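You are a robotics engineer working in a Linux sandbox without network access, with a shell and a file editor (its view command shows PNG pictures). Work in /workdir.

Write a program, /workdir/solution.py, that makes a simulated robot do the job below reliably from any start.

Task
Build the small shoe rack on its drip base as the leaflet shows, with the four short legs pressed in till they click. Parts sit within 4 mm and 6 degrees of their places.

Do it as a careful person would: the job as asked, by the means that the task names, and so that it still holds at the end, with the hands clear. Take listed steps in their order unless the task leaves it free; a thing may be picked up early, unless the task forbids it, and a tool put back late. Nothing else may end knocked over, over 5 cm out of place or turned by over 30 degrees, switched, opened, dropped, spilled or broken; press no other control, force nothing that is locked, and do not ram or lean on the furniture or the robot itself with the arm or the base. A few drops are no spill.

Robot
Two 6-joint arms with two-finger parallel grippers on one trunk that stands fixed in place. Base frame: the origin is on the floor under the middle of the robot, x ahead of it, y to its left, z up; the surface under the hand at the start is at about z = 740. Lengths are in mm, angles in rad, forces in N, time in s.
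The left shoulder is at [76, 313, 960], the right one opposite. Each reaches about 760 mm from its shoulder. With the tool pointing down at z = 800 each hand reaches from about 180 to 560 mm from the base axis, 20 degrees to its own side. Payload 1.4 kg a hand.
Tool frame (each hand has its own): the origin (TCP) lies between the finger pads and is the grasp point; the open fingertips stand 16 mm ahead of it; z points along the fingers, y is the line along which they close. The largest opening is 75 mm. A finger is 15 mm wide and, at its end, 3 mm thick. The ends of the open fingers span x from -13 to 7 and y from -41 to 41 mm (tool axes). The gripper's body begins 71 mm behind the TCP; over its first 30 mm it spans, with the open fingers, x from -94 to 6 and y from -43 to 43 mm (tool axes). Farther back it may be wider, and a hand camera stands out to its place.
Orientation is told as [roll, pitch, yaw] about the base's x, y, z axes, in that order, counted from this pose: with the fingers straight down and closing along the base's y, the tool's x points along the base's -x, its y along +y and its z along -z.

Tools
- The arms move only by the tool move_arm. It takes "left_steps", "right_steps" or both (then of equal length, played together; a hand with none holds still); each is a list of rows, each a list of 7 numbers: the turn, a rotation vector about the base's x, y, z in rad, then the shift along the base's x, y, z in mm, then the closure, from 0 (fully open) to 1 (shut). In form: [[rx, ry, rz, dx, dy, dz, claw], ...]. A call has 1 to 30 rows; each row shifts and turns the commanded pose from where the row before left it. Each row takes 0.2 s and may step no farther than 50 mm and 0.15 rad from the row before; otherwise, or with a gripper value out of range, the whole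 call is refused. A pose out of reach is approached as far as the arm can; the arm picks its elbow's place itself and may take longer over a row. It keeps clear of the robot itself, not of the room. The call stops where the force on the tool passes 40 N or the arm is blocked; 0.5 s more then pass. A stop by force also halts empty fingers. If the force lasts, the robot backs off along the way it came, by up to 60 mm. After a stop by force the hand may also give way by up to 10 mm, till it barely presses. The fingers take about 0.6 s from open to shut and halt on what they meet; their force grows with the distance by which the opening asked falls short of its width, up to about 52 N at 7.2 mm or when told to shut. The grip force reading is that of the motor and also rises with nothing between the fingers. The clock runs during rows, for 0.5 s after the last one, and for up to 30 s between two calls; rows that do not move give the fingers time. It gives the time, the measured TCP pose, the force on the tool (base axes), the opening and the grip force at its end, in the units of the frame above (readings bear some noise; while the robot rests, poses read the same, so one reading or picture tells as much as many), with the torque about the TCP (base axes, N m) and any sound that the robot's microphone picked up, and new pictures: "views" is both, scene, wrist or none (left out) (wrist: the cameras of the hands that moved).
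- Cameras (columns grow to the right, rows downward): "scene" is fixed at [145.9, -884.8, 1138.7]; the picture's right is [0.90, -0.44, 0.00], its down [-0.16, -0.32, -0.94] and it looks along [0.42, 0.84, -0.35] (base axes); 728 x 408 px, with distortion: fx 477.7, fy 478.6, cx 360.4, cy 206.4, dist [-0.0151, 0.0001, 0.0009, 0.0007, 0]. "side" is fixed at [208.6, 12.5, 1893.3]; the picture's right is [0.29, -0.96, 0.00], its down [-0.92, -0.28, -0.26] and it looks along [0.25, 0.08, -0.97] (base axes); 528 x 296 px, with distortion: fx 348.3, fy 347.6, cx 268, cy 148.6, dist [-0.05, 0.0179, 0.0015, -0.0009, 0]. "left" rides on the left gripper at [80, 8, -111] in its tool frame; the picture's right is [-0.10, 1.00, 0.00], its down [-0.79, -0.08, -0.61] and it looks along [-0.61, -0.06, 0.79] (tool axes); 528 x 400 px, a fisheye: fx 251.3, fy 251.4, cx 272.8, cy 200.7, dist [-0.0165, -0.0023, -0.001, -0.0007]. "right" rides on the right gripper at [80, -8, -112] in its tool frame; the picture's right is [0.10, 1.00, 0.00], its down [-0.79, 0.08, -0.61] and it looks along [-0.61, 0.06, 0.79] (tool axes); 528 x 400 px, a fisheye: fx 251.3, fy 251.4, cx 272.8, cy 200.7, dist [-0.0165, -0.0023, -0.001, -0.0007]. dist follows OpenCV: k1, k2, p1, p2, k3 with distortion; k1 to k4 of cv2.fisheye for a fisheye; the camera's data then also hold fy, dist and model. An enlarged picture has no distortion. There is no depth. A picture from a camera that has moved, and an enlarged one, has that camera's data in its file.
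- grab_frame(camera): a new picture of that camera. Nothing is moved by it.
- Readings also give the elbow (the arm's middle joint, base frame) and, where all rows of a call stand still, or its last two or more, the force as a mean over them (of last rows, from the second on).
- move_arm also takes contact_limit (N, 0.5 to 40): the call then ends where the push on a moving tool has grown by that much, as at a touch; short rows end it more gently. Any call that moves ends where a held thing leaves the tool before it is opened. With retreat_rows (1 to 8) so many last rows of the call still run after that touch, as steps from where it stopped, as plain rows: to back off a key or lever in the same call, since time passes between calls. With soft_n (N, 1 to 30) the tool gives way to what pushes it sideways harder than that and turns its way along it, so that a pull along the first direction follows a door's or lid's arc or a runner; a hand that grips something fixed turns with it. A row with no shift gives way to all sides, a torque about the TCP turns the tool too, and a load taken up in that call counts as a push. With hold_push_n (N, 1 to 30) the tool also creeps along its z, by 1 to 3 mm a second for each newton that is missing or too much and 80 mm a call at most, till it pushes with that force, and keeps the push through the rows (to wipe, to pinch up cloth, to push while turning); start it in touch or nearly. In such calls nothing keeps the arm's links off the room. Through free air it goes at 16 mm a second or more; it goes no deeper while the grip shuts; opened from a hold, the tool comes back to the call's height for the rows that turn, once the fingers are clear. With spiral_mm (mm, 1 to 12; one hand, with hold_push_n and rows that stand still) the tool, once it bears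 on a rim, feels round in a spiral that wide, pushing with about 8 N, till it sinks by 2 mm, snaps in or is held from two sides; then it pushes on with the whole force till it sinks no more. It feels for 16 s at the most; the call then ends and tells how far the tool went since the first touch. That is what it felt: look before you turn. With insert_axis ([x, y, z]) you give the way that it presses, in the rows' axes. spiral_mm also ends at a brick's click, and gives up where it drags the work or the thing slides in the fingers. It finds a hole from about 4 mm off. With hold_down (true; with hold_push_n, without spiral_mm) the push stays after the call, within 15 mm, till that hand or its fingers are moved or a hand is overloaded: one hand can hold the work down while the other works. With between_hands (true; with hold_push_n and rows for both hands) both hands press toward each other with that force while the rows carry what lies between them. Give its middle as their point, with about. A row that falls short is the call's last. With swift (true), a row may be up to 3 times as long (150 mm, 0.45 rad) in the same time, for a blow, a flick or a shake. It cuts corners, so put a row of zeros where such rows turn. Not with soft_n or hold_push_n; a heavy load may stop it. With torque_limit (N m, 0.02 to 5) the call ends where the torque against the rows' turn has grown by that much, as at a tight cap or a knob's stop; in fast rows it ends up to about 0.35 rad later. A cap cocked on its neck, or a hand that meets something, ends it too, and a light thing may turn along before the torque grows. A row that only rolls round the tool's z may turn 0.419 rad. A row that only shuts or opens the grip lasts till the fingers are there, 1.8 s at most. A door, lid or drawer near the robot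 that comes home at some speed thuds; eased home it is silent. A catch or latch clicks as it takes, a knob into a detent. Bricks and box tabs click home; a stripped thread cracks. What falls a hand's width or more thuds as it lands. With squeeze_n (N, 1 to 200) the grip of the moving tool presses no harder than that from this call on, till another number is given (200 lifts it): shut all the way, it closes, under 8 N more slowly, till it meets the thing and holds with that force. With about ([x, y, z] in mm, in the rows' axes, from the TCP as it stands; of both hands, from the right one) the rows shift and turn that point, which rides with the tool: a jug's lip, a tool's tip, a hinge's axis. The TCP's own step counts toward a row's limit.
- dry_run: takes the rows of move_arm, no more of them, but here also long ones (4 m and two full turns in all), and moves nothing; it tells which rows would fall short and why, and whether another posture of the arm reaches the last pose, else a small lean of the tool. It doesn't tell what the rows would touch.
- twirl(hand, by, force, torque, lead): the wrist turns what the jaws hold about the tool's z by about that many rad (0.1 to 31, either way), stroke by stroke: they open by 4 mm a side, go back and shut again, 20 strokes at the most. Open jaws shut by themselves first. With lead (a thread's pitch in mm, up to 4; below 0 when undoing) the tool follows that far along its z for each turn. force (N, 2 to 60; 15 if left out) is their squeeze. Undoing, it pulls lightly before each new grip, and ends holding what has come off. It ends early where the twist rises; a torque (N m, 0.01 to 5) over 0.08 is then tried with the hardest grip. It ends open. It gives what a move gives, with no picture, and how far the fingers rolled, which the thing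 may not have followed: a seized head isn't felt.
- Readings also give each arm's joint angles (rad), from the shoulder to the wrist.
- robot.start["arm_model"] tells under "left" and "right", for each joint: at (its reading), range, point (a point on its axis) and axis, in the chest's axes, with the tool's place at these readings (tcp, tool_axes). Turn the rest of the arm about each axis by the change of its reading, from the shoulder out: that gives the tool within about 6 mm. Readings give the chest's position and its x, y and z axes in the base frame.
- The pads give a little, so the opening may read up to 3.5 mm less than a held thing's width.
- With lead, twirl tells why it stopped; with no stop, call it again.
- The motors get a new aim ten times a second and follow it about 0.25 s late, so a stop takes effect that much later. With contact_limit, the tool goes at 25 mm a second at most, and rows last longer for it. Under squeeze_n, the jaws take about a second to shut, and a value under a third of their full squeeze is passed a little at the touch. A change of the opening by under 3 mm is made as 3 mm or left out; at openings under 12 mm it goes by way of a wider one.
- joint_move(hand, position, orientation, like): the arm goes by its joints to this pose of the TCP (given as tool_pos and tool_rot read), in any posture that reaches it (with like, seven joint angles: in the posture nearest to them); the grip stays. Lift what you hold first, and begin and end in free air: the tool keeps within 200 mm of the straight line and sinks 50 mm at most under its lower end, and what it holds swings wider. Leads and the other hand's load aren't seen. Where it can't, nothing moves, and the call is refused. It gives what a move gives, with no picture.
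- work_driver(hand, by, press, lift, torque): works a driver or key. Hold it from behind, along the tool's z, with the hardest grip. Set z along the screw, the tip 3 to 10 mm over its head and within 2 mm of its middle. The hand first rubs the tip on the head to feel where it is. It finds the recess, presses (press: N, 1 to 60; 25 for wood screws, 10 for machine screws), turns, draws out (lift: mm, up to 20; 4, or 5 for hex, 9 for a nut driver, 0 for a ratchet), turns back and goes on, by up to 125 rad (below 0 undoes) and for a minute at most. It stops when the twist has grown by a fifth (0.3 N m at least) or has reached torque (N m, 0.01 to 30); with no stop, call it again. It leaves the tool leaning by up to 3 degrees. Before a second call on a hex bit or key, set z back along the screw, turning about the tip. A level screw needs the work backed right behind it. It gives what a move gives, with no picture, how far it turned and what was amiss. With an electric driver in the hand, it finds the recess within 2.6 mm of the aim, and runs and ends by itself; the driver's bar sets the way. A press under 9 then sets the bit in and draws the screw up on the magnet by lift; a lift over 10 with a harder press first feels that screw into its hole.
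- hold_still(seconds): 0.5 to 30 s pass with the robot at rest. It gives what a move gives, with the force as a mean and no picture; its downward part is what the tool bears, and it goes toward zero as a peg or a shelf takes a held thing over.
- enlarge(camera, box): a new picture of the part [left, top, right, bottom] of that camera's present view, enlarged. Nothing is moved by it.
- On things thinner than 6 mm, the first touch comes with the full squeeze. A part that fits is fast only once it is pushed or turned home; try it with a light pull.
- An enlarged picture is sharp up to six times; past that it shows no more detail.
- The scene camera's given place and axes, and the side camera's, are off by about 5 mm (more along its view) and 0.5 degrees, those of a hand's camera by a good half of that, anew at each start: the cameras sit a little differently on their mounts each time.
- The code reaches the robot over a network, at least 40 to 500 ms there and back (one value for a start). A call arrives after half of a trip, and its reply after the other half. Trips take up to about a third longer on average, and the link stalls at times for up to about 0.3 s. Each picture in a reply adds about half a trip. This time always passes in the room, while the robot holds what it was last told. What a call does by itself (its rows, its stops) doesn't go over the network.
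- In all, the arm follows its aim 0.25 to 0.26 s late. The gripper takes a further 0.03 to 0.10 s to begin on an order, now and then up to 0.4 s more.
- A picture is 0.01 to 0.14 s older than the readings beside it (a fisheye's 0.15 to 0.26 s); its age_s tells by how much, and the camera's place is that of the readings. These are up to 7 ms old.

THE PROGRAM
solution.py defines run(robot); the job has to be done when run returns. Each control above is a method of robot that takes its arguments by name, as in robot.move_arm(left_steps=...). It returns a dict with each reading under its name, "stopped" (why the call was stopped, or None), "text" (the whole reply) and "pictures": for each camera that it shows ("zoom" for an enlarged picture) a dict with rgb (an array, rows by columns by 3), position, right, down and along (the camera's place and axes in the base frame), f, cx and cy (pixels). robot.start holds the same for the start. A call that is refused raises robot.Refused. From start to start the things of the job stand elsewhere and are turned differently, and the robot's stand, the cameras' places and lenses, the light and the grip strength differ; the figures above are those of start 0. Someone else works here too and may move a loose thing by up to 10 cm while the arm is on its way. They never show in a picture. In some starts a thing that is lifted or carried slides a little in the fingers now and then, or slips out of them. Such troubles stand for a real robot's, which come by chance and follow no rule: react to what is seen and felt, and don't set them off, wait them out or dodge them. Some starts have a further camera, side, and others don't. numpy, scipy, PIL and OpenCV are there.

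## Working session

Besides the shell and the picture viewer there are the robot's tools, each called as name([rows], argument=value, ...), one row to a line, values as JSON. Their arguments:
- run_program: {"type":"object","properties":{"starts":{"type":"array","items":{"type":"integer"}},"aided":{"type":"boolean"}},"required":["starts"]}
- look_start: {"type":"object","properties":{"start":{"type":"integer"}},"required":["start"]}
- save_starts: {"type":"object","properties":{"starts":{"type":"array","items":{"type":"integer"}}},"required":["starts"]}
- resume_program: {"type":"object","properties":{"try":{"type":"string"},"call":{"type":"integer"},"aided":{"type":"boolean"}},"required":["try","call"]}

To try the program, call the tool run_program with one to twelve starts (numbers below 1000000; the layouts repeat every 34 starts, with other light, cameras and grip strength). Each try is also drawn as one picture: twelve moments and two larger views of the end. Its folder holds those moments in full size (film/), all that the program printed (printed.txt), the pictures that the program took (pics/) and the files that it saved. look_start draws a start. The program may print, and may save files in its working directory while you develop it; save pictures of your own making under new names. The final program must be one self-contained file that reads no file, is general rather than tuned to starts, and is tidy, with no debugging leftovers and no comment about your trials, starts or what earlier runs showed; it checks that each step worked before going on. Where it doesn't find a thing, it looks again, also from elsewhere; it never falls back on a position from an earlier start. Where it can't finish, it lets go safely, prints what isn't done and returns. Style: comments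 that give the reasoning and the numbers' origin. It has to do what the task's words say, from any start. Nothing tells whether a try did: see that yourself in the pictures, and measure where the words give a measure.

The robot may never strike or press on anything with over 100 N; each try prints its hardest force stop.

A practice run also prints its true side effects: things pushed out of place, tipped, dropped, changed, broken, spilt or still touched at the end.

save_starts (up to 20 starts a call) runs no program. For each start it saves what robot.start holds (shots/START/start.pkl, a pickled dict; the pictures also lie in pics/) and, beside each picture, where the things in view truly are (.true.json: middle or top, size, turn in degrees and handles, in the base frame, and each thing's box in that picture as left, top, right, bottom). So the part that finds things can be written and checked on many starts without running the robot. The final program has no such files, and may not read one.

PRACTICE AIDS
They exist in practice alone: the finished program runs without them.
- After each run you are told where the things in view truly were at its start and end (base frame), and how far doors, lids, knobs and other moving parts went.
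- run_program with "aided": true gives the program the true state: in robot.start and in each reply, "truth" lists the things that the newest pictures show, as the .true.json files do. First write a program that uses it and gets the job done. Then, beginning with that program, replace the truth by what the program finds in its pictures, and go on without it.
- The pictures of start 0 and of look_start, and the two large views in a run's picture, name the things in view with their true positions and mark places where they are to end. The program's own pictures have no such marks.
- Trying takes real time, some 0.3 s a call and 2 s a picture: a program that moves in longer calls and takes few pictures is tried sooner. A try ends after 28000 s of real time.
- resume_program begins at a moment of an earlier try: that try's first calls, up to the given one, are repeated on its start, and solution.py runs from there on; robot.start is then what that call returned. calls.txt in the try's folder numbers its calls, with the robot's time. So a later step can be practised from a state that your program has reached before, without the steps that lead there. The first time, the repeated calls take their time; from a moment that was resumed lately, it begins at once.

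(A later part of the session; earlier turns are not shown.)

```bash
cd /workdir && cat src/a_geom.py src/b_shapes.py
```

```text
import contextlib
import functools
import itertools

import cv2
import numpy as np
from scipy.sparse.csgraph import dijkstra
from scipy.spatial import ConvexHull
from scipy.spatial.distance import cdist
from scipy.spatial.transform import Rotation

# ------------------------------------------------------------------------------------------------
# Poses: 4 x 4 matrices, in mm and rad. A twist is a small change: [shift, turn] in a thing's axes.
# ------------------------------------------------------------------------------------------------
DEG = np.pi / 180
EX, EY, EZ = np.eye(3)
DOWN = np.diag([-1.0, 1.0, -1.0])  # the tool's axes with the fingers straight down
TABLE = 740.0                      # height of the table top, from the robot's description


def rot_x(a):
    return np.array([[1, 0, 0], [0, np.cos(a), -np.sin(a)], [0, np.sin(a), np.cos(a)]])


def rot_y(a):
    return np.array([[np.cos(a), 0, np.sin(a)], [0, 1, 0], [-np.sin(a), 0, np.cos(a)]])


def rot_z(a):
    return np.array([[np.cos(a), -np.sin(a), 0], [np.sin(a), np.cos(a), 0], [0, 0, 1]])


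def turn(vector):
    return Rotation.from_rotvec(np.array(vector, float)).as_matrix()


def turn_vector(R):
    return Rotation.from_matrix(R).as_rotvec()


def pose(R=None, p=None):
    T = np.eye(4)
    if R is not None:
        T[:3, :3] = R
    if p is not None:
        T[:3, 3] = p
    return T


def shift(x, y, z):
    return pose(p=[x, y, z])


def on_table(x, y, yaw):
    return pose(rot_z(yaw), [x, y, TABLE])


def inv(T):
    return pose(T[:3, :3].T, -T[:3, :3].T @ T[:3, 3])


def apply(T, points):
    return np.asarray(points, float) @ T[:3, :3].T + T[:3, 3]


def placed(poses, balls):
    """Balls (x, y, z, radius) given in a thing's axes, in the robot's axes for each of a stack of its poses."""
    middles = balls[:, :3] @ poses[:, :3, :3].transpose(0, 2, 1) + poses[:, None, :3, 3]
    return np.concatenate([middles, np.broadcast_to(balls[:, 3:], middles.shape[:2] + (1,))], 2)


def twist(v):
    return pose(turn(v[3:]), v[:3])


def untwist(T):
    return np.r_[T[:3, 3], turn_vector(T[:3, :3])]


def moved(T, v):
    """Poses shifted by v[:3] and turned by v[3:] about their own origins, both in the robot's axes."""
    T = T.copy()
    T[..., :3, :3] = turn(v[..., 3:]) @ T[..., :3, :3]
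    T[..., :3, 3] += v[..., :3]
    return T


def way(A, B):
    """The v for which moved(A, v) is B."""
    return np.r_[B[:3, 3] - A[:3, 3], turn_vector(B[:3, :3] @ A[:3, :3].T)]


def stations(A, B, n):
    """n poses on the straight way from A to B; the last is B."""
    return moved(np.tile(A, (n, 1, 1)), np.arange(1, n + 1)[:, None] / n * way(A, B))


def raised(T, height):
    return shift(0, 0, height) @ T


def norm(v):
    return np.sqrt(np.einsum("...i,...i", v, v))


def unit(v):
    v = np.asarray(v, float)
    return v / (norm(v)[..., None] + 1e-12)


def yaw_of(T):
    return np.arctan2(T[1, 0], T[0, 0])


def wrap(a, period=2 * np.pi):
    return (a + period / 2) % period - period / 2


def spread(x, y, z, rx, ry, rz):
    """Standard deviations of a twist, given in mm and degrees. A zero holds that part fixed."""
    return np.array([x, y, z, rx * DEG, ry * DEG, rz * DEG])


def aim(yaw, tilt, roll=0.0):
    """Tool axes: the fingers lean by tilt toward the heading yaw, and by roll across it."""
    return rot_z(yaw) @ rot_y(-tilt) @ rot_x(roll) @ DOWN


# ------------------------------------------------------------------------------------------------
# The arm. Link lengths and ranges are those of robot.start["arm_model"]. Joint order here: yaw,
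# shoulder, elbow, wrist pitch, wrist yaw, roll, with the same signs on both arms.
# ------------------------------------------------------------------------------------------------
SIDE = {"left": 1, "right": -1}
UPPER_ARM, FOREARM, FOREARM_RISE = 264.0, np.hypot(245, 60), np.arctan2(60, 245)
JOINT_AXES = 2, 1, 1, 1, 0, 2
JOINT_LOW = np.array([-2.58, -1.536, FOREARM_RISE + 0.25, -1.536, -1.536, -2.059])  # elbow kept bent
JOINT_HIGH = np.array([2.58, 2.059, 3.054, 1.536, 1.536, 2.059])


def arm_foot(side):
    return np.array([60.0, 300.0 * SIDE[side], 960.0])


def arm_frames(q, side):
    """Frames of the six joints and, last, of the tool, for one set of joint angles or a stack."""
    places = arm_foot(side), [20, 0, 0], [0, 0, UPPER_ARM], [245, 0, 60], [0, 0, -74], [0, 0, 0]
    angles, links = q - np.array([0, 0, 1, 1, 0, 0]) * np.pi / 2, []
    for k, (place, axis) in enumerate(zip(places, JOINT_AXES)):
        link, i, j = np.tile(shift(*place), angles.shape[:-1] + (1, 1)), (axis + 1) % 3, (axis + 2) % 3
        link[..., i, i] = link[..., j, j] = np.cos(angles[..., k])
        link[..., j, i], link[..., i, j] = np.sin(angles[..., k]), -np.sin(angles[..., k])
        links.append(link)
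    return list(itertools.accumulate(links + [pose(DOWN, [-44, 0, -166.3])], np.matmul))


def jacobian(frames):
    """The tool's shift and turn (rows) for one rad of each joint (columns)."""
    axes = np.stack([F[..., :3, k] for F, k in zip(frames, JOINT_AXES)], -1)
    levers = np.stack([frames[-1][..., :3, 3] - F[..., :3, 3] for F in frames[:6]], -1)
    return np.concatenate([np.cross(axes, levers, axis=-2), axes], -2)


def forward(q, side):
    return arm_frames(q, side)[-1]


def inverse(T, side):
    """Joint angles for one tool pose or a stack of them. Out of reach, the elbow comes out straight."""
    x, z = T[..., :3, 0], T[..., :3, 2]
    wrist = T[..., :3, 3] - 166.3 * z - 44 * x - arm_foot(side)
    yaw = np.arctan2(wrist[..., 1], wrist[..., 0])
    c, s = np.cos(yaw), np.sin(yaw)
    z_out, z_across = c * z[..., 0] + s * z[..., 1], c * z[..., 1] - s * z[..., 0]
    x_out, x_across = c * x[..., 0] + s * x[..., 1], c * x[..., 1] - s * x[..., 0]
    wrist_yaw = np.arcsin(np.clip(z_across, -1, 1))
    pitch = np.arctan2(-z_out, -z[..., 2])
    cp, sp = np.cos(pitch), np.sin(pitch)
    roll = np.arctan2(-np.cos(wrist_yaw) * x_across - np.sin(wrist_yaw) * (sp * x_out + cp * x[..., 2]),
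                      sp * x[..., 2] - cp * x_out)
    out, up = np.hypot(wrist[..., 0], wrist[..., 1]) - 20 + 74 * sp, wrist[..., 2] + 74 * cp
    bend = np.arccos(np.clip((out**2 + up**2 - UPPER_ARM**2 - FOREARM**2) / (2 * UPPER_ARM * FOREARM), -1, 1))
    shoulder = np.arctan2(out, up) - np.arctan2(FOREARM * np.sin(bend), UPPER_ARM + FOREARM * np.cos(bend))
    elbow = bend + FOREARM_RISE
    return np.stack([yaw, shoulder, elbow, pitch + np.pi - shoulder - elbow, wrist_yaw, roll], -1)


def read_pose(reply, side):
    roll, pitch, yaw = reply[side + "_tool_rot"]
    return pose(rot_z(yaw) @ rot_y(pitch) @ rot_x(roll) @ DOWN, reply[side + "_tool_pos"])


# ------------------------------------------------------------------------------------------------
# Shapes. Overall sizes are the parts' stated ones; the details were measured in enlarged pictures.
# ------------------------------------------------------------------------------------------------
SOCKET_X, SOCKET_Y = 155.0, 70.0   # sockets of the base, from its middle; bars and handles span 2 x 70
BOSS_TOP = 28.0
LEG, POST, PEG_R = 60.0, 130.0, 6.0
BAR_HEIGHT, POCKET_FLOOR, POCKET_PITCH = 44.0, 24.0, 40.0
ROD, ROD_R, ROD_PITCH = 317.0, 5.0, 38.0
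HOOP_TOP, HOOP_R, HOOP_BEND, HOOP_PEG = 67.0, 7.3, 20.0, 24.0
HOLDER_TOP, HOLDER_FLOOR = 22.0, 6.0
HOLDER_ROWS = {"leg": -90.0, "post": 90.0, "handle": (-35.0, 30.0)}


def pierces(low, high, rays, reach):
    """Whether rays from the origin enter the boxes from low to high within that reach."""
    enter = 0
    for k in range(3):
        a, b = low[..., k] / rays[..., k], high[..., k] / rays[..., k]
        enter, reach = np.maximum(enter, np.minimum(a, b)), np.minimum(reach, np.maximum(a, b))
    return enter < reach


class Shape:
    """A thing as sample points on its edges (to fit pictures) and as solids (to hide and to hit).

    A sample holds: place, direction of the edge, radius (0 for a sharp edge; else the place lies on
    the axis of a tube and the sign picks one of its two outlines), length in mm, weight.
    """

    def __init__(self):
        self.edges, self.tubes, self.boxes = np.zeros((0, 9)), np.zeros((0, 7)), np.zeros((0, 2, 3))

    def _add(self, places, directions, radius, length, weight):
        n = len(places)
        rows = np.c_[places, np.broadcast_to(directions, (n, 3)), np.tile([radius, length, weight], (n, 1))]
        self.edges = np.r_[self.edges, rows]

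    def line(self, a, b, n, weight=1.0, radius=0.0):
        a, b = np.array(a, float), np.array(b, float)
        self._add(a + np.outer((np.arange(n) + 0.5) / n, b - a), unit(b - a), radius, norm(b - a) / n, weight)

    def ring(self, middle, radius, n, weight=1.0, axes=(EX, EY)):
        t = np.arange(n) * 2 * np.pi / n
        self._add(np.array(middle) + radius * np.c_[np.cos(t), np.sin(t)] @ axes,
                  np.c_[-np.sin(t), np.cos(t)] @ axes, 0, 2 * np.pi * radius / n, weight)

    def tube(self, a, b, radius, n, weight=1.0, short=0.0):
        """The solid ends `short` before b, so that it doesn't hide the mouth of a socket there."""
        for sign in (1, -1):
            self.line(a, b, n, weight, sign * radius)
        self.tubes = np.r_[self.tubes, [np.r_[a, b - short * unit(np.subtract(b, a)), radius]]]

    def box(self, a, b):
        self.boxes = np.r_[self.boxes, [[np.minimum(a, b), np.maximum(a, b)]]]

    def finish(self, balls=()):
        """Adds the bounds, and balls (x, y, z, radius) that stand for the thing while it is carried."""
        ends = self.tubes[:, :6].reshape(-1, 2, 3)
        pad = self.tubes[:, None, 6:] * np.sqrt(1 - unit(ends[:, 1:] - ends[:, :1]) ** 2)
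        corners = np.r_[ends - pad, ends + pad, self.boxes].reshape(-1, 3)
        self.low, self.high = corners.min(0), corners.max(0)
        self.balls = np.array([np.r_[a + (b - a) * along / norm(b - a), r] for (a, b), r in zip(ends, self.tubes[:, 6])
                               for along in np.linspace(min(r, norm(b - a) / 2), max(norm(b - a) - r, norm(b - a) / 2),
                                                        1 + int(norm(b - a) / 12))] + list(balls))
        return self

    def outline(self, eye):
        """The samples' places as seen from eye: a tube's outline depends on the line of sight."""
        place, along, radius = self.edges[:, :3], self.edges[:, 3:6], self.edges[:, 6:7]
        out = eye - place
        out -= along * (out * along).sum(1, keepdims=True)
        sine = np.minimum(abs(radius) / (norm(out)[:, None] + 1e-9), 1)
        out = unit(out)
        return place + abs(radius) * sine * out + radius * np.sqrt(1 - sine**2) * np.cross(along, out)

    def hides(self, eye, points, skin=0.3):
        """Which points lie behind the solids, shrunk by skin so that they don't hide their own edges."""
        hidden = np.zeros(len(points), bool)
        reach, rays = norm(points - eye) - 0.8, unit(points - eye) + 1e-9
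        near = pierces(self.low - eye, self.high - eye, rays, reach)
        if not near.any():
            return hidden
        reach, rays = reach[near, None], rays[near]
        hit = pierces(self.boxes[:, 0] + skin - eye, self.boxes[:, 1] - skin - eye, rays[:, None], reach).any(1)
        axis, start = self.tubes[:, 3:6] - self.tubes[:, :3], eye - self.tubes[:, :3]
        length, axis = norm(axis), unit(axis)
        height, slope = (start * axis).sum(1), rays @ axis.T
        A, B = 1 - slope**2 + 1e-9, rays @ start.T - height * slope
        root = B * B - A * ((start**2).sum(1) - height**2 - (self.tubes[:, 6] - skin) ** 2)
        root = np.sqrt(np.maximum(root, 0))
        a, b = (skin - height) / slope, (length - skin - height) / slope
        enter, leave = np.maximum((-B - root) / A, np.minimum(a, b)), np.minimum((root - B) / A, np.maximum(a, b))
        hidden[near] = hit | (np.maximum(enter, 0) < np.minimum(leave, reach)).any(1)
        return hidden

    def distance(self, points):
        """Distance of each point from the solids; below zero inside."""
        q = np.maximum(self.boxes[:, 0] - points[:, None], points[:, None] - self.boxes[:, 1])
        to_boxes = norm(np.maximum(q, 0)) + np.minimum(q.max(2), 0)
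        axis, start = self.tubes[:, 3:6] - self.tubes[:, :3], points[:, None] - self.tubes[:, :3]
        length, height = norm(axis), (start * unit(axis)).sum(2)
        out = np.sqrt(np.maximum((start**2).sum(2) - height**2, 0)) - self.tubes[:, 6]
        over = np.maximum(-height, height - length)
        to_tubes = np.hypot(np.maximum(out, 0), np.maximum(over, 0)) + np.minimum(np.maximum(out, over), 0)
        return np.c_[to_boxes, to_tubes].min(1)


def base_shape(rim=14.0, wall=5.0, floor=8.0, inset=0.4, boss=12.0, hole=6.3, cone=7.9, sink=1.2):
    """Origin under the middle, x along the long side."""
    s, X, Y = Shape(), 180 - inset, 95 - inset
    s.box([-X, -Y, 0], [X, Y, floor])
    for k in (-1, 1):
        s.box([-X, k * Y, 0], [X, k * (Y - wall), rim - 1])
        s.box([k * X, -Y, 0], [k * (X - wall), Y, rim - 1])
        for d, z, weight in ((0, inset, 1), (0, rim, 1), (wall, rim, 0.3)):
            s.line([d - X, k * (Y - d), z], [X - d, k * (Y - d), z], 44, weight)
            s.line([k * (X - d), d - Y, z], [k * (X - d), Y - d, z], 26, weight)
        for y in (-SOCKET_Y, SOCKET_Y):
            x = k * SOCKET_X
            s.tube([x, y, floor], [x, y, BOSS_TOP], boss, 5, 0.6, short=3)
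            s.ring([x, y, BOSS_TOP], boss, 20, 0.8)
            s.ring([x, y, BOSS_TOP], cone, 14, 0.3)
            s.ring([x, y, BOSS_TOP - sink], hole, 14)
    return s.finish()


def bar_shape(tube=11.0, half=11.0, end=62.0, under=12.3, teeth=36.5, wall_top=35.0, wall=-5.7, gap=5.4,
              hole=6.6, sink=2.8, cone=9.3):
    """Origin under the middle, y along the bar; the three pockets open toward +x."""
    s, floor = Shape(), POCKET_FLOOR
    for y in (-SOCKET_Y, SOCKET_Y):
        s.tube([0, y, 0], [0, y, BAR_HEIGHT], tube, 12, short=4)
        s.ring([0, y, 0], tube, 20)
        s.ring([0, y, BAR_HEIGHT], tube, 20)
        s.ring([0, y, BAR_HEIGHT], cone, 14, 0.2)
        s.ring([0, y, BAR_HEIGHT - sink], hole, 14, 0.8)
    s.box([-half, -end, under], [half, end, floor])
    s.box([-half, -end, floor], [wall, end, wall_top])
    for x, z in ((half, under), (-half, under), (-half, wall_top)):
        s.line([x, -end, z], [x, end, z], 26)
    sides = [-end]
    for y in (-POCKET_PITCH, 0, POCKET_PITCH):
        sides += [y - gap, y + gap]
        for x, z in ((half, floor), (wall, wall_top)):
            s.line([x, y - gap, z], [x, y + gap, z], 3, 0.6)
        for k in (-gap, gap):
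            s.line([half, y + k, floor], [half, y + k, teeth - 2], 3, 0.5)
            s.line([half, y + k, teeth - 2], [wall, y + k, teeth - 2], 4, 0.5)
    sides.append(end)
    for a, b in zip(sides[::2], sides[1::2]):  # the teeth between the pockets, with 2 mm chamfers
        s.box([wall, a, floor], [half, b, teeth - 2])
        s.box([wall, a + 2, floor], [half, b - 2, teeth])
        s.line([half, a + 2, teeth], [half, b - 2, teeth], 5)
    return s.finish([[0, y, floor, 13] for y in np.linspace(-52, 52, 9)])


def peg_shape(length):
    """A leg or a post: origin at the lower end, z along it. Its ends have 1 mm chamfers."""
    s = Shape()
    s.tube([0, 0, 0.5], [0, 0, length - 0.5], PEG_R, int(length / 3))
    for z in (0.5, length - 0.5):
        s.ring([0, 0, z], PEG_R - 0.1, 16, 2)
    return s.finish()


def rod_shape():
    """Origin in the middle, y along it."""
    s = Shape()
    s.tube([0, -ROD / 2, 0], [0, ROD / 2, 0], ROD_R, 50)
    for k in (-1, 1):
        s.ring([0, k * (ROD / 2 - 0.4), 0], ROD_R - 0.1, 18, 3, axes=(EX, EZ))
    return s.finish()


def handle_shape():
    """Origin midway between the lower ends of its two pegs, y along the grip."""
    s, t = Shape(), np.linspace(0, np.pi / 2, 7)
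    for k in (-1, 1):
        y = k * SOCKET_Y
        s.tube([0, y, 0.5], [0, y, HOOP_PEG], PEG_R, 8)
        s.ring([0, y, 0.5], PEG_R - 0.1, 14)
        s.ring([0, y, HOOP_PEG], HOOP_R, 10, 0.3)
        s.tube([0, y, HOOP_PEG], [0, y, HOOP_TOP - HOOP_BEND], HOOP_R, 7)
        bend = np.c_[0 * t, y - k * HOOP_BEND * (1 - np.cos(t)), HOOP_TOP - HOOP_BEND * (1 - np.sin(t))]
        for a, b in zip(bend, bend[1:]):
            s.tube(a, b, HOOP_R, 1)
    s.tube([0, HOOP_BEND - SOCKET_Y, HOOP_TOP], [0, SOCKET_Y - HOOP_BEND, HOOP_TOP], HOOP_R, 24)
    return s.finish()


def holder_shape(X=115.0, Y=95.0):
    """The wooden block with legs, handles and posts. Origin under the middle, +x toward the posts."""
    s = Shape()
    s.box([-X, -Y, 0], [X, Y, HOLDER_TOP])
    for k in (-1, 1):
        for z, weight in ((0, 0.4), (HOLDER_TOP, 0.8)):
            s.line([-X, k * Y, z], [X, k * Y, z], 30, weight)
            s.line([k * X, -Y, z], [k * X, Y, z], 26, weight)
    return s.finish()


def card_shape(left=310.3, right=-109.7, low=-46.0, high=256.0, w=64.8, h=34.0):
    """The leaflet's A3 card, facing -x. The origin is the middle of its dark picture, 2 w wide and 2 h high."""
    s = Shape()
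    s.box([0, right, low], [10, left, high])
    for y, z, n in (((left, right), (low, high), 30), ((w, -w), (-h, h), 14)):
        for k in (0, 1):
            s.line([0, y[k], z[0]], [0, y[k], z[1]], n, 0.6)
            s.line([0, y[0], z[k]], [0, y[1], z[k]], n, 0.6)
    return s.finish()


def block_shape(*boxes):
    """Room that the hands keep out of; it has no edges to fit."""
    s = Shape()
    for low, high in boxes:
        s.box(low, high)
    return s.finish()


# One finger as cross-sections in the tool's axes: z, least x, most x, thickness from the pad outward.
FINGER = np.array([[16.5, -1.8, 5.2, 3.45], [0, -17.5, 5.5, 6.2], [-11, -24.1, 6, 7.7], [-20, -29.7, 6, 11.35],
                   [-40, -43.4, 6, 19.7], [-55, -68, 6, 25.5], [-63, -88, 6, 28]])
# The camera in the tool's axes, as the start's pictures report it.
MOUNT = {"left": pose(turn([-0.4965, -0.5477, 1.6016]), [80.0, 7.8, -111.8]),
         "right": pose(turn([-0.5336, -0.4839, 1.4154]), [80.0, -7.8, -111.8])}


def finger_sections(z):
    return [np.interp(-z, -FINGER[:, 0], FINGER[:, k]) for k in (1, 2, 3)]


class HandShape(Shape):
    """The gripper at a given opening, in the tool's axes. Its edges are the fingers' outlines."""

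    def __init__(self, opening):
        super().__init__()
        self.half = opening / 2
        for k in (-1, 1):
            z, back, front, thick = FINGER[:5].T
            outer, inner = np.c_[front, k * (self.half + thick), z], np.c_[back, k * self.half + 0 * z, z]
            for chain in (outer, inner):
                for a, b in zip(chain, chain[1:]):
                    self.line(a, b, int(norm(b - a) / 2))
            self.line(outer[0], outer[0] * [1, 0, 1] + [0, k * self.half, 0], 4, 3)

    def hides(self, eye, points, skin=1.5):
        """Rays are tried against the cross-sections, grown by skin, and against the body behind them."""
        z = np.r_[np.arange(17.5, -62, -3.5), -64, -72, -82, -94, -104]
        back, front, thick = finger_sections(z)
        share = (z - eye[2]) / (points[:, 2:] - eye[2] + 1e-9)
        x, y = eye[0] + share * (points[:, :1] - eye[0]), abs(eye[1] + share * (points[:, 1:2] - eye[1]))
        finger = (x > back - skin) & (y > self.half - skin) & (y < self.half + thick + skin)
        body = (z < -63) & (x > -96) & (y < max(self.half + 30, 48))
        return ((finger | body) & (x < front + skin) & (share > 0) & (share < 1)).any(1)


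class Balls:
    """An arm as the other arm's camera sees it."""

    def __init__(self, balls):
        self.middles, self.radii = balls[:, :3], balls[:, 3] + 2.5  # closes the gaps between the balls

    def hides(self, eye, points):
        along = unit(points - eye) @ (self.middles - eye).T
        beside = ((self.middles - eye) ** 2).sum(1) - along**2
        return ((beside < self.radii**2) & (along > 0) & (along < norm(points - eye)[:, None] + self.radii)).any(1)


def hand_balls(opening):
    """The fingers, the gripper's body, the camera on its stick and the wrist as balls: x, y, z, radius."""
    balls = []
    for z in (13.5, 8, 2, -5, -13, -22, -33, -45, -56):
        back, front, thick = finger_sections(z)
        r = max(thick / 2, 3.0)
        for x in np.linspace(back + r, front - r, 2 if z > 0 else 3):
            balls += [[x, k * (opening + thick) / 2, z, r] for k in (-1, 1)]
    balls += [[-78, k * (opening / 2 + 14), -60, 13] for k in (-1, 1)]
    balls += [[x, y, -80, 19] for x in (-78, -44, -10) for y in (-32, 0, 32)]
    balls += [[x, 0, -122, 8] for x in (10, 30, 50, 66)] + [[87, k * 5, -120, 18] for k in (-1, 1)]
    return np.array(balls + [[-44, 0, -122, 38], [-44, 0, -166, 44]], float)


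UPPER_ARM_BALLS = np.array([[0, 0, 0, 55], [0, 0, 70, 42], [0, 0, 130, 42], [0, 0, 195, 42]], float)
FOREARM_BALLS = np.array([[0, 0, 0, 52], [60, 0, 55, 42], [120, 0, 60, 40], [180, 0, 60, 40], [245, 0, 60, 50]], float)
WRIST_BALLS = np.array([[46, 0, -74, 38], [78, 0, -74, 39], [42, 0, -30, 36]], float)  # the motor that stands out there
LINKS = len(UPPER_ARM_BALLS) + len(FOREARM_BALLS) + len(WRIST_BALLS)
SHAPES = {"base": base_shape(), "bar": bar_shape(), "leg": peg_shape(LEG), "post": peg_shape(POST),
          "rod": rod_shape(), "handle": handle_shape(), "holder": holder_shape(), "card": card_shape(),
          "rack": block_shape(([-180, -95, 0], [180, 95, 280])),  # the room that it takes up in the end
          "leaflet": block_shape(([-20, -110, 0], [185, 310, 5])),  # the foot on which the card leans back
          # the rods' rest: two notched cross-bars on a spine, with y along the rods
          "rest": block_shape(([-116, 98, 0], [116, 122, 19]), ([-116, -122, 0], [116, -98, 19]),
                              ([-12, -110, 0], [12, 110, 8]))}
WIDTH = {"base": 24.0, "bar": 22.0, "leg": 12.0, "post": 12.0, "rod": 10.0, "handle": 14.6}  # where they are gripped
```

```bash
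cd /workdir && cp -r src tmp/src_v13 && export OMP_NUM_THREADS=1 OPENBLAS_NUM_THREADS=1 && python3 dev/hunts.py && cat dev/hooks.py
```

```text
0 034_start11 leg 10 8 2 [ 576.  -223.2  783. ] [ 0.2  0.9 -0.5] [ 0.4 -0.5 -0.7] Trying anew: the leg slipped out of the fingers.
1 034_start11 leg 23 5 2 [444.6 189.4 754.4] [ 1.   0.2 -0.2] [ 0.  -0.8 -0.6] Trying anew: the leg slipped out of the fingers.
2 034_start11 bar 34 8 5 [510.2 119.4 765. ] [-0.8  0.5 -0.1] [-0.6 -0.8  0.1] Trying anew: the bar slipped out of the fingers.
3 034_start19 leg 28 16 0 [184.6 516.8 791. ] [-0.2  0.9 -0.5] [-0.2  0.4  0.9] Trying anew: the leg slipped out of the fingers.
4 034_start3 bar 10 3 2 [498.9  92.7 752.1] [1.  0.3 0. ] [ 0.3 -1.   0. ] Trying anew: the bar slipped out of the fingers.
5 034_start43 leg 12 3 2 [525.7 208.9 745.3] [-0.9  0.4  0. ] [-0.4 -0.9  0. ] Trying anew: the leg slipped out of the fingers.
6 034_start43 bar 23 7 2 [582.1 177.2 788.2] [0. 0. 1.] [ 1. -0. -0.] Trying anew: the bar slipped out of the fingers.
7 034_start43 bar 34 4 2 [549.  -60.  751.7] [0. 0. 1.] [-1.  -0.3  0. ] Trying anew: the bar slipped out of the fingers.
8 034_start43 post 65 5 2 [753.7  68.2 748.8] [-0.1  1.   0.1] [-0.   0.1 -1. ] Trying anew: the post slipped out of the fingers.
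9 036_start37 leg 18 3 2 [ 724.9 -145.6  759.1] [ 0.2 -0.   1. ] [-0.3 -1.   0. ] Trying anew: the leg slipped out of the fingers.
10 036_start37 bar 33 5 3 [ 658.9 -158.3  827.6] [-0.4 -0.1 -0.9] [ 0.9  0.2 -0.5] Trying anew: the bar slipped out of the fingers.
11 036_start37 bar 48 7 2 [594.3 145.2 788.9] [-0.  0.  1.] [ 1.   0.2 -0. ] Trying anew: the bar slipped out of the fingers.
12 036_start37 rod 67 7 2 [667.5  10.8 818.8] [-1.  -0.2  0.1] [ 0.2 -1.   0. ] Trying anew: the rod slipped out of the fingers.
13 036_start37 rod 143 13 2 [580.4 644.4 875.6] [ 0.7 -0.7  0.3] [-0.5 -0.1  0.9] Trying anew: the rod slipped out of the fingers.
14 036_start37 rod 158 3 2 [653.9 652.9 755.2] [ 0. -1. -0.] [-1.  -0.   0.1] Trying anew: the rod isn't where it was.
15 036_start46 leg 14 4 2 [512.8 335.8 749.5] [ 1.  -0.2 -0.1] [-0.1 -0.4 -0.9] Trying anew: the leg slipped out of the fingers.
16 036_start48 post 43 5 2 [464.9 198.1 746. ] [ 1.  -0.1 -0. ] [-0.  -0.9  0.5] Trying anew: the post slipped out of the fingers.
17 036_start50 bar 19 3 2 [590.6  38.7 751.4] [ 0. -0.  1.] [ 1.  -0.2 -0. ] Trying anew: the bar slipped out of the fingers.
18 036_start50 bar 26 3 2 [ 565.9 -206.1  746. ] [-0.  0.  1.] [-1.  0. -0.] Trying anew: the bar slipped out of the fingers.
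19 036_start50 post 51 3 2 [542.9  79.1 856. ] [ 0.1 -0.   1. ] [ 0.5  0.9 -0. ] Trying anew: the post slipped out of the fingers.
20 036_start50 post 57 3 2 [275.4 381.6 742. ] [-0.1 -0.6  0.8] [-0.1  0.8  0.6] Trying anew: the post slipped out of the fingers.
21 036_start50 post 62 16 1 [550.3 103.4 928.6] [-0. -0. -1.] [-0.3  0.9 -0. ] Trying anew: the post isn't where it was.
22 037_start46 leg 19 3 2 [571.8 325.5 746. ] [-1.   0.2  0. ] [-0.2 -1.   0.2] == poke cost 1.0 left [ 11.  -7. -21.] z[-0.58  0.
23 037_start46 leg 23 3 2 [572.1 325.7 745.8] [-1.   0.2  0. ] [-0.2 -1.   0.2] == poke cost 1.0 left [-10.  11.  76.] z[ 0.85 -0.
24 037_start46 leg 27 3 2 [573.3 325.9 745. ] [-1.   0.2  0. ] [-0.2 -1.   0.2] == poke cost 1.5 left [-11.  11.  76.] z[ 0.85 -0.
25 037_start46 leg 31 3 2 [572.3 325.7 745.7] [-1.   0.2  0. ] [-0.2 -1.   0.3] == poke cost 6.1 left [-11.  11.  75.] z[ 0.85 -0.
26 037_start46 leg 35 3 2 [519.7 335.1 748.4] [ 1.  -0.2 -0. ] [-0.1 -0.4 -0.9] == poke cost 1.4 left [-10.  11.  76.] z[ 0.82 -0.
27 037_start46 leg 39 3 2 [520.6 336.  747.5] [ 1.  -0.2 -0. ] [-0.1 -0.4 -0.9] == poke cost 1.1 left [ 11.  -8. -18.] z[-0.6   0.
28 037_start46 leg 43 3 2 [524.6 334.3 748.4] [ 1.  -0.2 -0. ] [-0.1 -0.4 -0.9] == poke cost 1.7 left [ 11.  -8. -18.] z[-0.6   0.
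29 037_start46 leg 47 3 2 [524.1 333.8 749.1] [ 1.  -0.2 -0. ] [-0.1 -0.4 -0.9] == poke cost 1.1 left [ 13.  -8. -16.] z[-0.69  0.
30 037_start46 leg 51 3 2 [529.2 333.4 748.3] [ 1.  -0.2 -0. ] [-0.1 -0.4 -0.9] == poke cost 0.8 left [ 11.  -8. -18.] z[-0.59  0.
31 037_start46 leg 55 3 2 [530.5 333.4 747.8] [ 1.  -0.2 -0. ] [-0.1 -0.4 -0.9] == poke cost 1.2 left [ 11.  -9. -18.] z[-0.59  0.
32 037_start46 leg 59 1 0 [530.9 335.1 747.6] [ 1.  -0.2 -0. ] [-0.1 -0.4 -0.9] == poke cost 1.5 left [ 11.  -9. -18.] z[-0.59  0.
33 038_start46 leg 19 3 2 [576.4 324.8 745.7] [-1.   0.2  0. ] [ 0.1  0.7 -0.7] == poke cost 1.2 left [ 12.  -6. -18.] z[-0.75  0.
34 038_start46 leg 23 4 2 [538.4 331.6 746.9] [ 1.  -0.2 -0. ] [-0.1 -0.7 -0.7] == poke cost 1.6 left [  3. -14.  76.] z[-0.39  0.
35 039_start48 post 53 3 2 [641.4 188.1 744.7] [-1.  -0.1  0. ] [ 0.  -0.1 -1. ] == poke cost 6.5 left [ 11.   6. -18.] z[-0.88 -0.
36 039_start48 post 59 3 2 [663.9 189.3 744.5] [-1.  -0.1  0. ] [ 0.1 -1.   0.3] == poke cost 20.0 left [  1. -13. 149.] z[ 0.05  0
37 040_start48 post 51 3 2 [648.3 184.4 744.6] [-1.  -0.1  0. ] [ 0.1 -0.9  0.4] == poke cost 14.7 left [  8.  13. -16.] z[-0.65 -0
38 045_start20 bar 22 7 2 [ 463.8 -138.3  760.5] [ 0.8 -0.5  0.1] [0.5 0.9 0.1] Trying anew: the bar slipped out of the fingers.
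39 045_start22 leg 15 3 2 [563.6 126.9 748.6] [ 0. -0.  1.] [ 1.  -0.2 -0. ] Trying anew: the leg slipped out of the fingers.
40 045_start22 rod 34 26 0 [ 638.  -107.4  802.8] [-0.3  0.4  0.9] [-0.4 -0.9  0.3] Trying anew: the rod slipped out of the fingers.
41 045_start24 rod 28 21 2 [534.5 -88.8 797.7] [ 0.  -0.2 -1. ] [-0.   1.  -0.2] Trying anew: the rod slipped out of the fingers.
42 045_start24 post 72 4 2 [361.5 125.8 746.4] [ 1.   0.2 -0. ] [-0.1  0.5 -0.9] Trying anew: the post isn't where it was.
43 045_start24 bar 83 26 0 [611.9 565.3 771.7] [ 0.7 -0.6  0.4] [ 0.7  0.6 -0.4] Trying anew: the bar slipped out of the fingers.
44 045_start27 bar 25 4 2 [534.9 151.9 750.6] [-0.1  1.   0. ] [ 1.   0.1 -0. ] Trying anew: the bar slipped out of the fingers.
45 045_start27 handle 80 3 2 [364.9 184.5 759.7] [ 1.  -0.1  0. ] [0.1 1.  0.2] Trying anew: the handle slipped out of the fingers
46 045_start29 leg 13 10 2 [393.4 163.9 765.6] [-0.1 -0.9  0.5] [0.5 0.4 0.7] Trying anew: the leg slipped out of the fingers.
47 045_start29 leg 26 26 0 [ 369.6 -144.9  748.8] [-0. -0.  1.] [-1.  0. -0.] Trying anew: the leg isn't where it was.
48 045_start30 leg 16 26 0 [532.7 267.2 791.2] [ 0.1  0.8 -0.5] [-0.9  0.3  0.2] Trying anew: the leg slipped out of the fingers.
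49 045_start33 post 41 3 2 [603.1 298.3 744.9] [-0.9 -0.5  0. ] [-0.1  0.2 -1. ] Trying anew: the post slipped out of the fingers.
50 045_start33 bar 52 4 2 [ 358.6 -141.6  739.5] [ 0. -0.  1.] [-0.8  0.6  0. ] Trying anew: the bar slipped out of the fingers.
51 045_start33 bar 66 5 2 [ 429.7 -195.5  765.7] [-0.9 -0.4  0.1] [ 0.4 -0.9  0.2] Trying anew: the bar slipped out of the fingers.
52 045_start33 rod 82 26 1 [451.   41.8 957. ] [-0.   0.1  1. ] [-0.1  1.  -0.1] Trying anew: the rod slipped out of the fingers.
53 046_start54 post 38 26 0 [647.4  49.  811.7] [-0. -0.  1.] [1.  0.1 0. ] Trying anew: the post slipped out of the fingers.
import os
os.environ['OMP_NUM_THREADS']=os.environ['OPENBLAS_NUM_THREADS']='1'
from wrap import *
import re
cv2.setNumThreads(1)
S=dict(n=0,calls=0,t=0,pics=0)
class Spy:
    def __init__(s,r): s.r=r;s.start=r.start;s.Refused=r.Refused
    def __getattr__(s,k):
        def f(**kw):
            S['calls']+=1
            try: r=getattr(s.r,k)(**kw)
            except s.Refused as x: print(f"   [{S['calls']}] !! REFUSED {k} {x}");raise
            S['pics']+=len(r.get('pictures') or {})
            if 'time' in r: S['t']=r['time']
            odd=[l for l in r['text'].split('\n') if not re.match(r'(time|left|right|chest|stops so|truth|picture|\s*$)',l)]
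            if odd and k in('move_arm','joint_move'): print(f"   [{S['calls']}] !!",' | '.join(odd)[:400])
            return r
        return f
def hook(cls,name):
    def deco(g):
        f=getattr(cls,name);setattr(cls,name,lambda self,*a,**k:g(f,self,*a,**k))
    return deco
V=[]
@hook(Table,'picture')
def _(f,self,arm,points=None):
    v=f(self,arm,points);V.append(v);return v
def fmt(v): return '['+' '.join(f'{x:.1f}' for x in v)+']'
def record(self,**more):
    S['n']+=1;os.makedirs('ov',exist_ok=True);idx={b:i for i,b in enumerate(self.things)}
    pickle.dump(dict(arms=[dict(side=a.side,hand=a.pose,eye=a.eye.rel,width=a.width,q=a.q,held=idx.get(a.held),grip=a.grip.rel,sigma=a.hand.sigma,looks=list(a.calibration.looks)) for a in self.arms],
        things=[(b.kind,b.pose,idx.get(b.parent),b.sigma) for b in self.things],pics=[(int(v.eye is self.arms[1].eye),{**v.lens,'rgb':cv2.imencode('.png',v.lens['rgb'])[1]}) for v in V],**more),open(f"ov/{S['n']:03d}.pkl",'wb'))
    for i,v in enumerate(V): cv2.imwrite(f"ov/{S['n']:03d}_{i}.jpg",overlay(v,self.things,1.5 if v.model else 1.1),[cv2.IMWRITE_JPEG_QUALITY,90])
    V.clear()
@hook(Table,'look')
def _(f,self,arms,focus=(),*a,**k):
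    P=[x.pose.copy() for x in arms];before={b:b.pose.copy() for b in list(focus)+[self.base]};t0=time.process_time()
    r=f(self,arms,focus,*a,**k);n=len(V);record(self,before=P)
    print(f"  [{S['calls']}] look{S['n']} x{n}",*[x.side[0]+fmt(way(T,x.pose)*D6) for x,T in zip(arms,P)],' '.join(f"{b.kind}:{r.get(b,-1):.2f}{fmt(untwist(inv(T)@b.pose)*D6)}" for b,T in before.items()),
          *[f"held {r.get(x.held,-1):.2f}{fmt(untwist(x.grip.rel)*D6)}" for x in self.arms if x.held],f'{time.process_time()-t0:.1f}s',flush=True)
    return r
@hook(Table,'go_look')
def _(f,self,*a,**k):
    arm=f(self,*a,**k);S['P']=arm.pose.copy();return arm
@hook(Table,'fit')
def _(f,self,arms,*a,**k):
    r=f(self,arms,*a,**k);P=S.pop('P',None)
    if P is not None:
        record(self,before=[P]);print(f"  [{S['calls']}] scout{S['n']}",arms[0].side[0],fmt(way(P,arms[0].pose)*D6),'known',[b.kind for b in self.roots()],f'cpu {time.process_time():.0f}',flush=True)
    return r
@hook(Table,'confirm')
def _(f,self,family,T,*a):
    print('  lead',family[0].kind,T[:2,3].round(),f'{yaw_of(T)/DEG:.0f}');return f(self,family,T,*a)
Table.note_find=lambda self,b,score,hit,total,worst:print(f"      find {b.kind} {score if isinstance(score,str) else round(float(score),2)} {b.pose[:2,3].round()} {yaw_of(b.pose)/DEG:.0f} hit {hit:.0f}/{total:.0f} worst {worst:.2f}")
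def compare(job):
    T=[b for b in truth_things(start_number()) if b.parent is None]
    for b in job.things:
        if b.parent is None and b.kind in('base','bar','holder','rest','leaflet'):
            t=min((t for t in T if t.kind==b.kind),key=lambda t:norm(t.pose[:3,3]-b.pose[:3,3]));print('   vs truth',b.kind,fmt((b.pose-t.pose)[:2,3]),f'{wrap(yaw_of(b.pose)-yaw_of(t.pose),np.pi if b.kind in("base","rest") else 2*np.pi)/DEG:.1f}')
@hook(Arm,'line')
def _(f,self,T,*a,**k):
    f(self,T,*a,**k);r=self.reply
    print(f"    [{S['calls']}] line {self.side[0]}",fmt(T[:3,3]),'err',fmt(way(T,self.pose)*D6),'F',np.round(r[self.side+'_ft_force'],0),k.get('force',''))
@hook(Arm,'shake')
def _(f,self,T,*a,**k):
    f(self,T,*a,**k);r=self.reply
    print(f"    [{S['calls']}] shake {self.side[0]}",fmt(T[:3,3]),'err',fmt(way(T,self.pose)*D6),'F',np.round(r[self.side+'_ft_force'],0),a)
@hook(Arm,'relax')
def _(f,self):
    P=self.pose.copy();b=self.bias;f(self);print(f"    [{S['calls']}] relax {self.side[0]}",fmt(way(P,self.pose)*D6),'bias',fmt(b*D6),'F',np.round(self.reply[self.side+'_ft_force'],0))
@hook(Arm,'set_opening')
def _(f,self,o):
    P=self.pose.copy();f(self,o);print(f"    [{S['calls']}] open {self.side[0]} {o:.0f} -> {self.width}",fmt(way(P,self.pose)*D6))
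@hook(Table,'go')
def _(f,self,arm,T,*a,**k):
    f(self,arm,T,*a,**k);print(f"    [{S['calls']}] go {arm.side[0]}",fmt(T[:3,3]),'err',fmt(way(T,arm.pose)*D6),'q',arm.q,'t',S['t'])
def start_number(): return int(os.getcwd().split('start')[-1])
def checkpoint(job):
    os.makedirs('ck',exist_ok=True)
    r=job.robot;keep=[(a,a.reply,a.view) for a in job.arms];job.__dict__.pop('views',None);lo=job.lookouts
    job.robot=job.lookouts=None
    for a in job.arms: a.robot=None;a.reply={k:x for k,x in a.reply.items() if k!='pictures'};a.view=View(a.view.lens,a.eye)
    pickle.dump((job,S),open(f"ck/{S['calls']:04d}_{S['t']:.1f}.pkl",'wb'))
    job.robot=r;job.lookouts=lo
    for a,rep,v in keep: a.robot=r;a.reply=rep;a.view=v
    print(f"CHECKPOINT call {S['calls']} t {S['t']} pics {S['pics']} cpu {time.process_time():.0f}",flush=True)
def restore(robot):
    t=robot.start['time']
    if not t: return None
    src=open('/workdir/dev/from.txt').read().split()[0]
    f=min(glob.glob(f'/workdir/runs/{src}_start{start_number()}/ck/*.pkl'),key=lambda f:abs(float(f[:-4].split('_')[-1])-t));print('RESTORE',f,t)
    job,s=pickle.load(open(f,'rb'));S.update(s);job.robot=Spy(robot);job.lookouts={a:lookouts(a.side) for a in job.arms}
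    for a in job.arms: a.robot=job.robot;a.__dict__.setdefault('shunned',[]);a.__dict__.setdefault('goal',None);a.view=View(a.view.lens,a.eye)
    job.__dict__.setdefault('doubted',[]);[setattr(b,'facing',[0] if b.facing==np.inf else [0,-b.facing,-b.facing,-b.facing][:2 if b.parent is None else 4]) for b in job.things+sum(job.lost,[]) if np.isscalar(b.facing)];job.__dict__.setdefault('base_stays',any(s.part for s in job.steps[0]))
    for b in job.things:
        if b.kind in SHAPES: b.shape=SHAPES[b.kind]
    return job
@hook(Job,'next_step')
def _(f,self,*a,**k):
    checkpoint(self);return f(self,*a,**k)
@hook(Job,'recover')
def _(f,self,trouble):
    self.pending=(type(trouble).__name__,getattr(trouble,'body',None));checkpoint(self);self.pending=None;return f(self,trouble)
def _nh(self,part,maps,views,agreed,lead):
    (h,t)=tally(views,[part]);print(f"   hunt {part.kind} at {fmt(part.pose[:3,3])} z{fmt(part.pose[:3,2])} y{fmt(part.pose[:3,1])} hit {h:.0f}/{t:.0f} agreed {agreed} lead {lead:.0f} cpu {time.process_time():.0f}",flush=True)
    os.makedirs('hunt',exist_ok=True);n=len(glob.glob('hunt/*.jpg'))
    ims=[overlay(v,[part],1.3) for v in views[-2:]]+[cv2.resize(cv2.cvtColor(((maps[-1][1]+1)*127).astype(np.uint8),cv2.COLOR_GRAY2BGR),None,fx=2.6,fy=2.6)]
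    mont(ims,3,f'hunt/{n:02d}.jpg')
Table.note_hunt=_nh
Job.note_inspect=lambda self,found:print('INSPECT',*[f"{b.kind[0]}{h/max(t,1e-6):.2f}/{t:.0f}" for b,(h,t) in found.items()],flush=True)
Table.note_face=lambda self,bar,w:print('      FACE',bar.parent.kind if bar.parent else None,np.round(w),flush=True)
```

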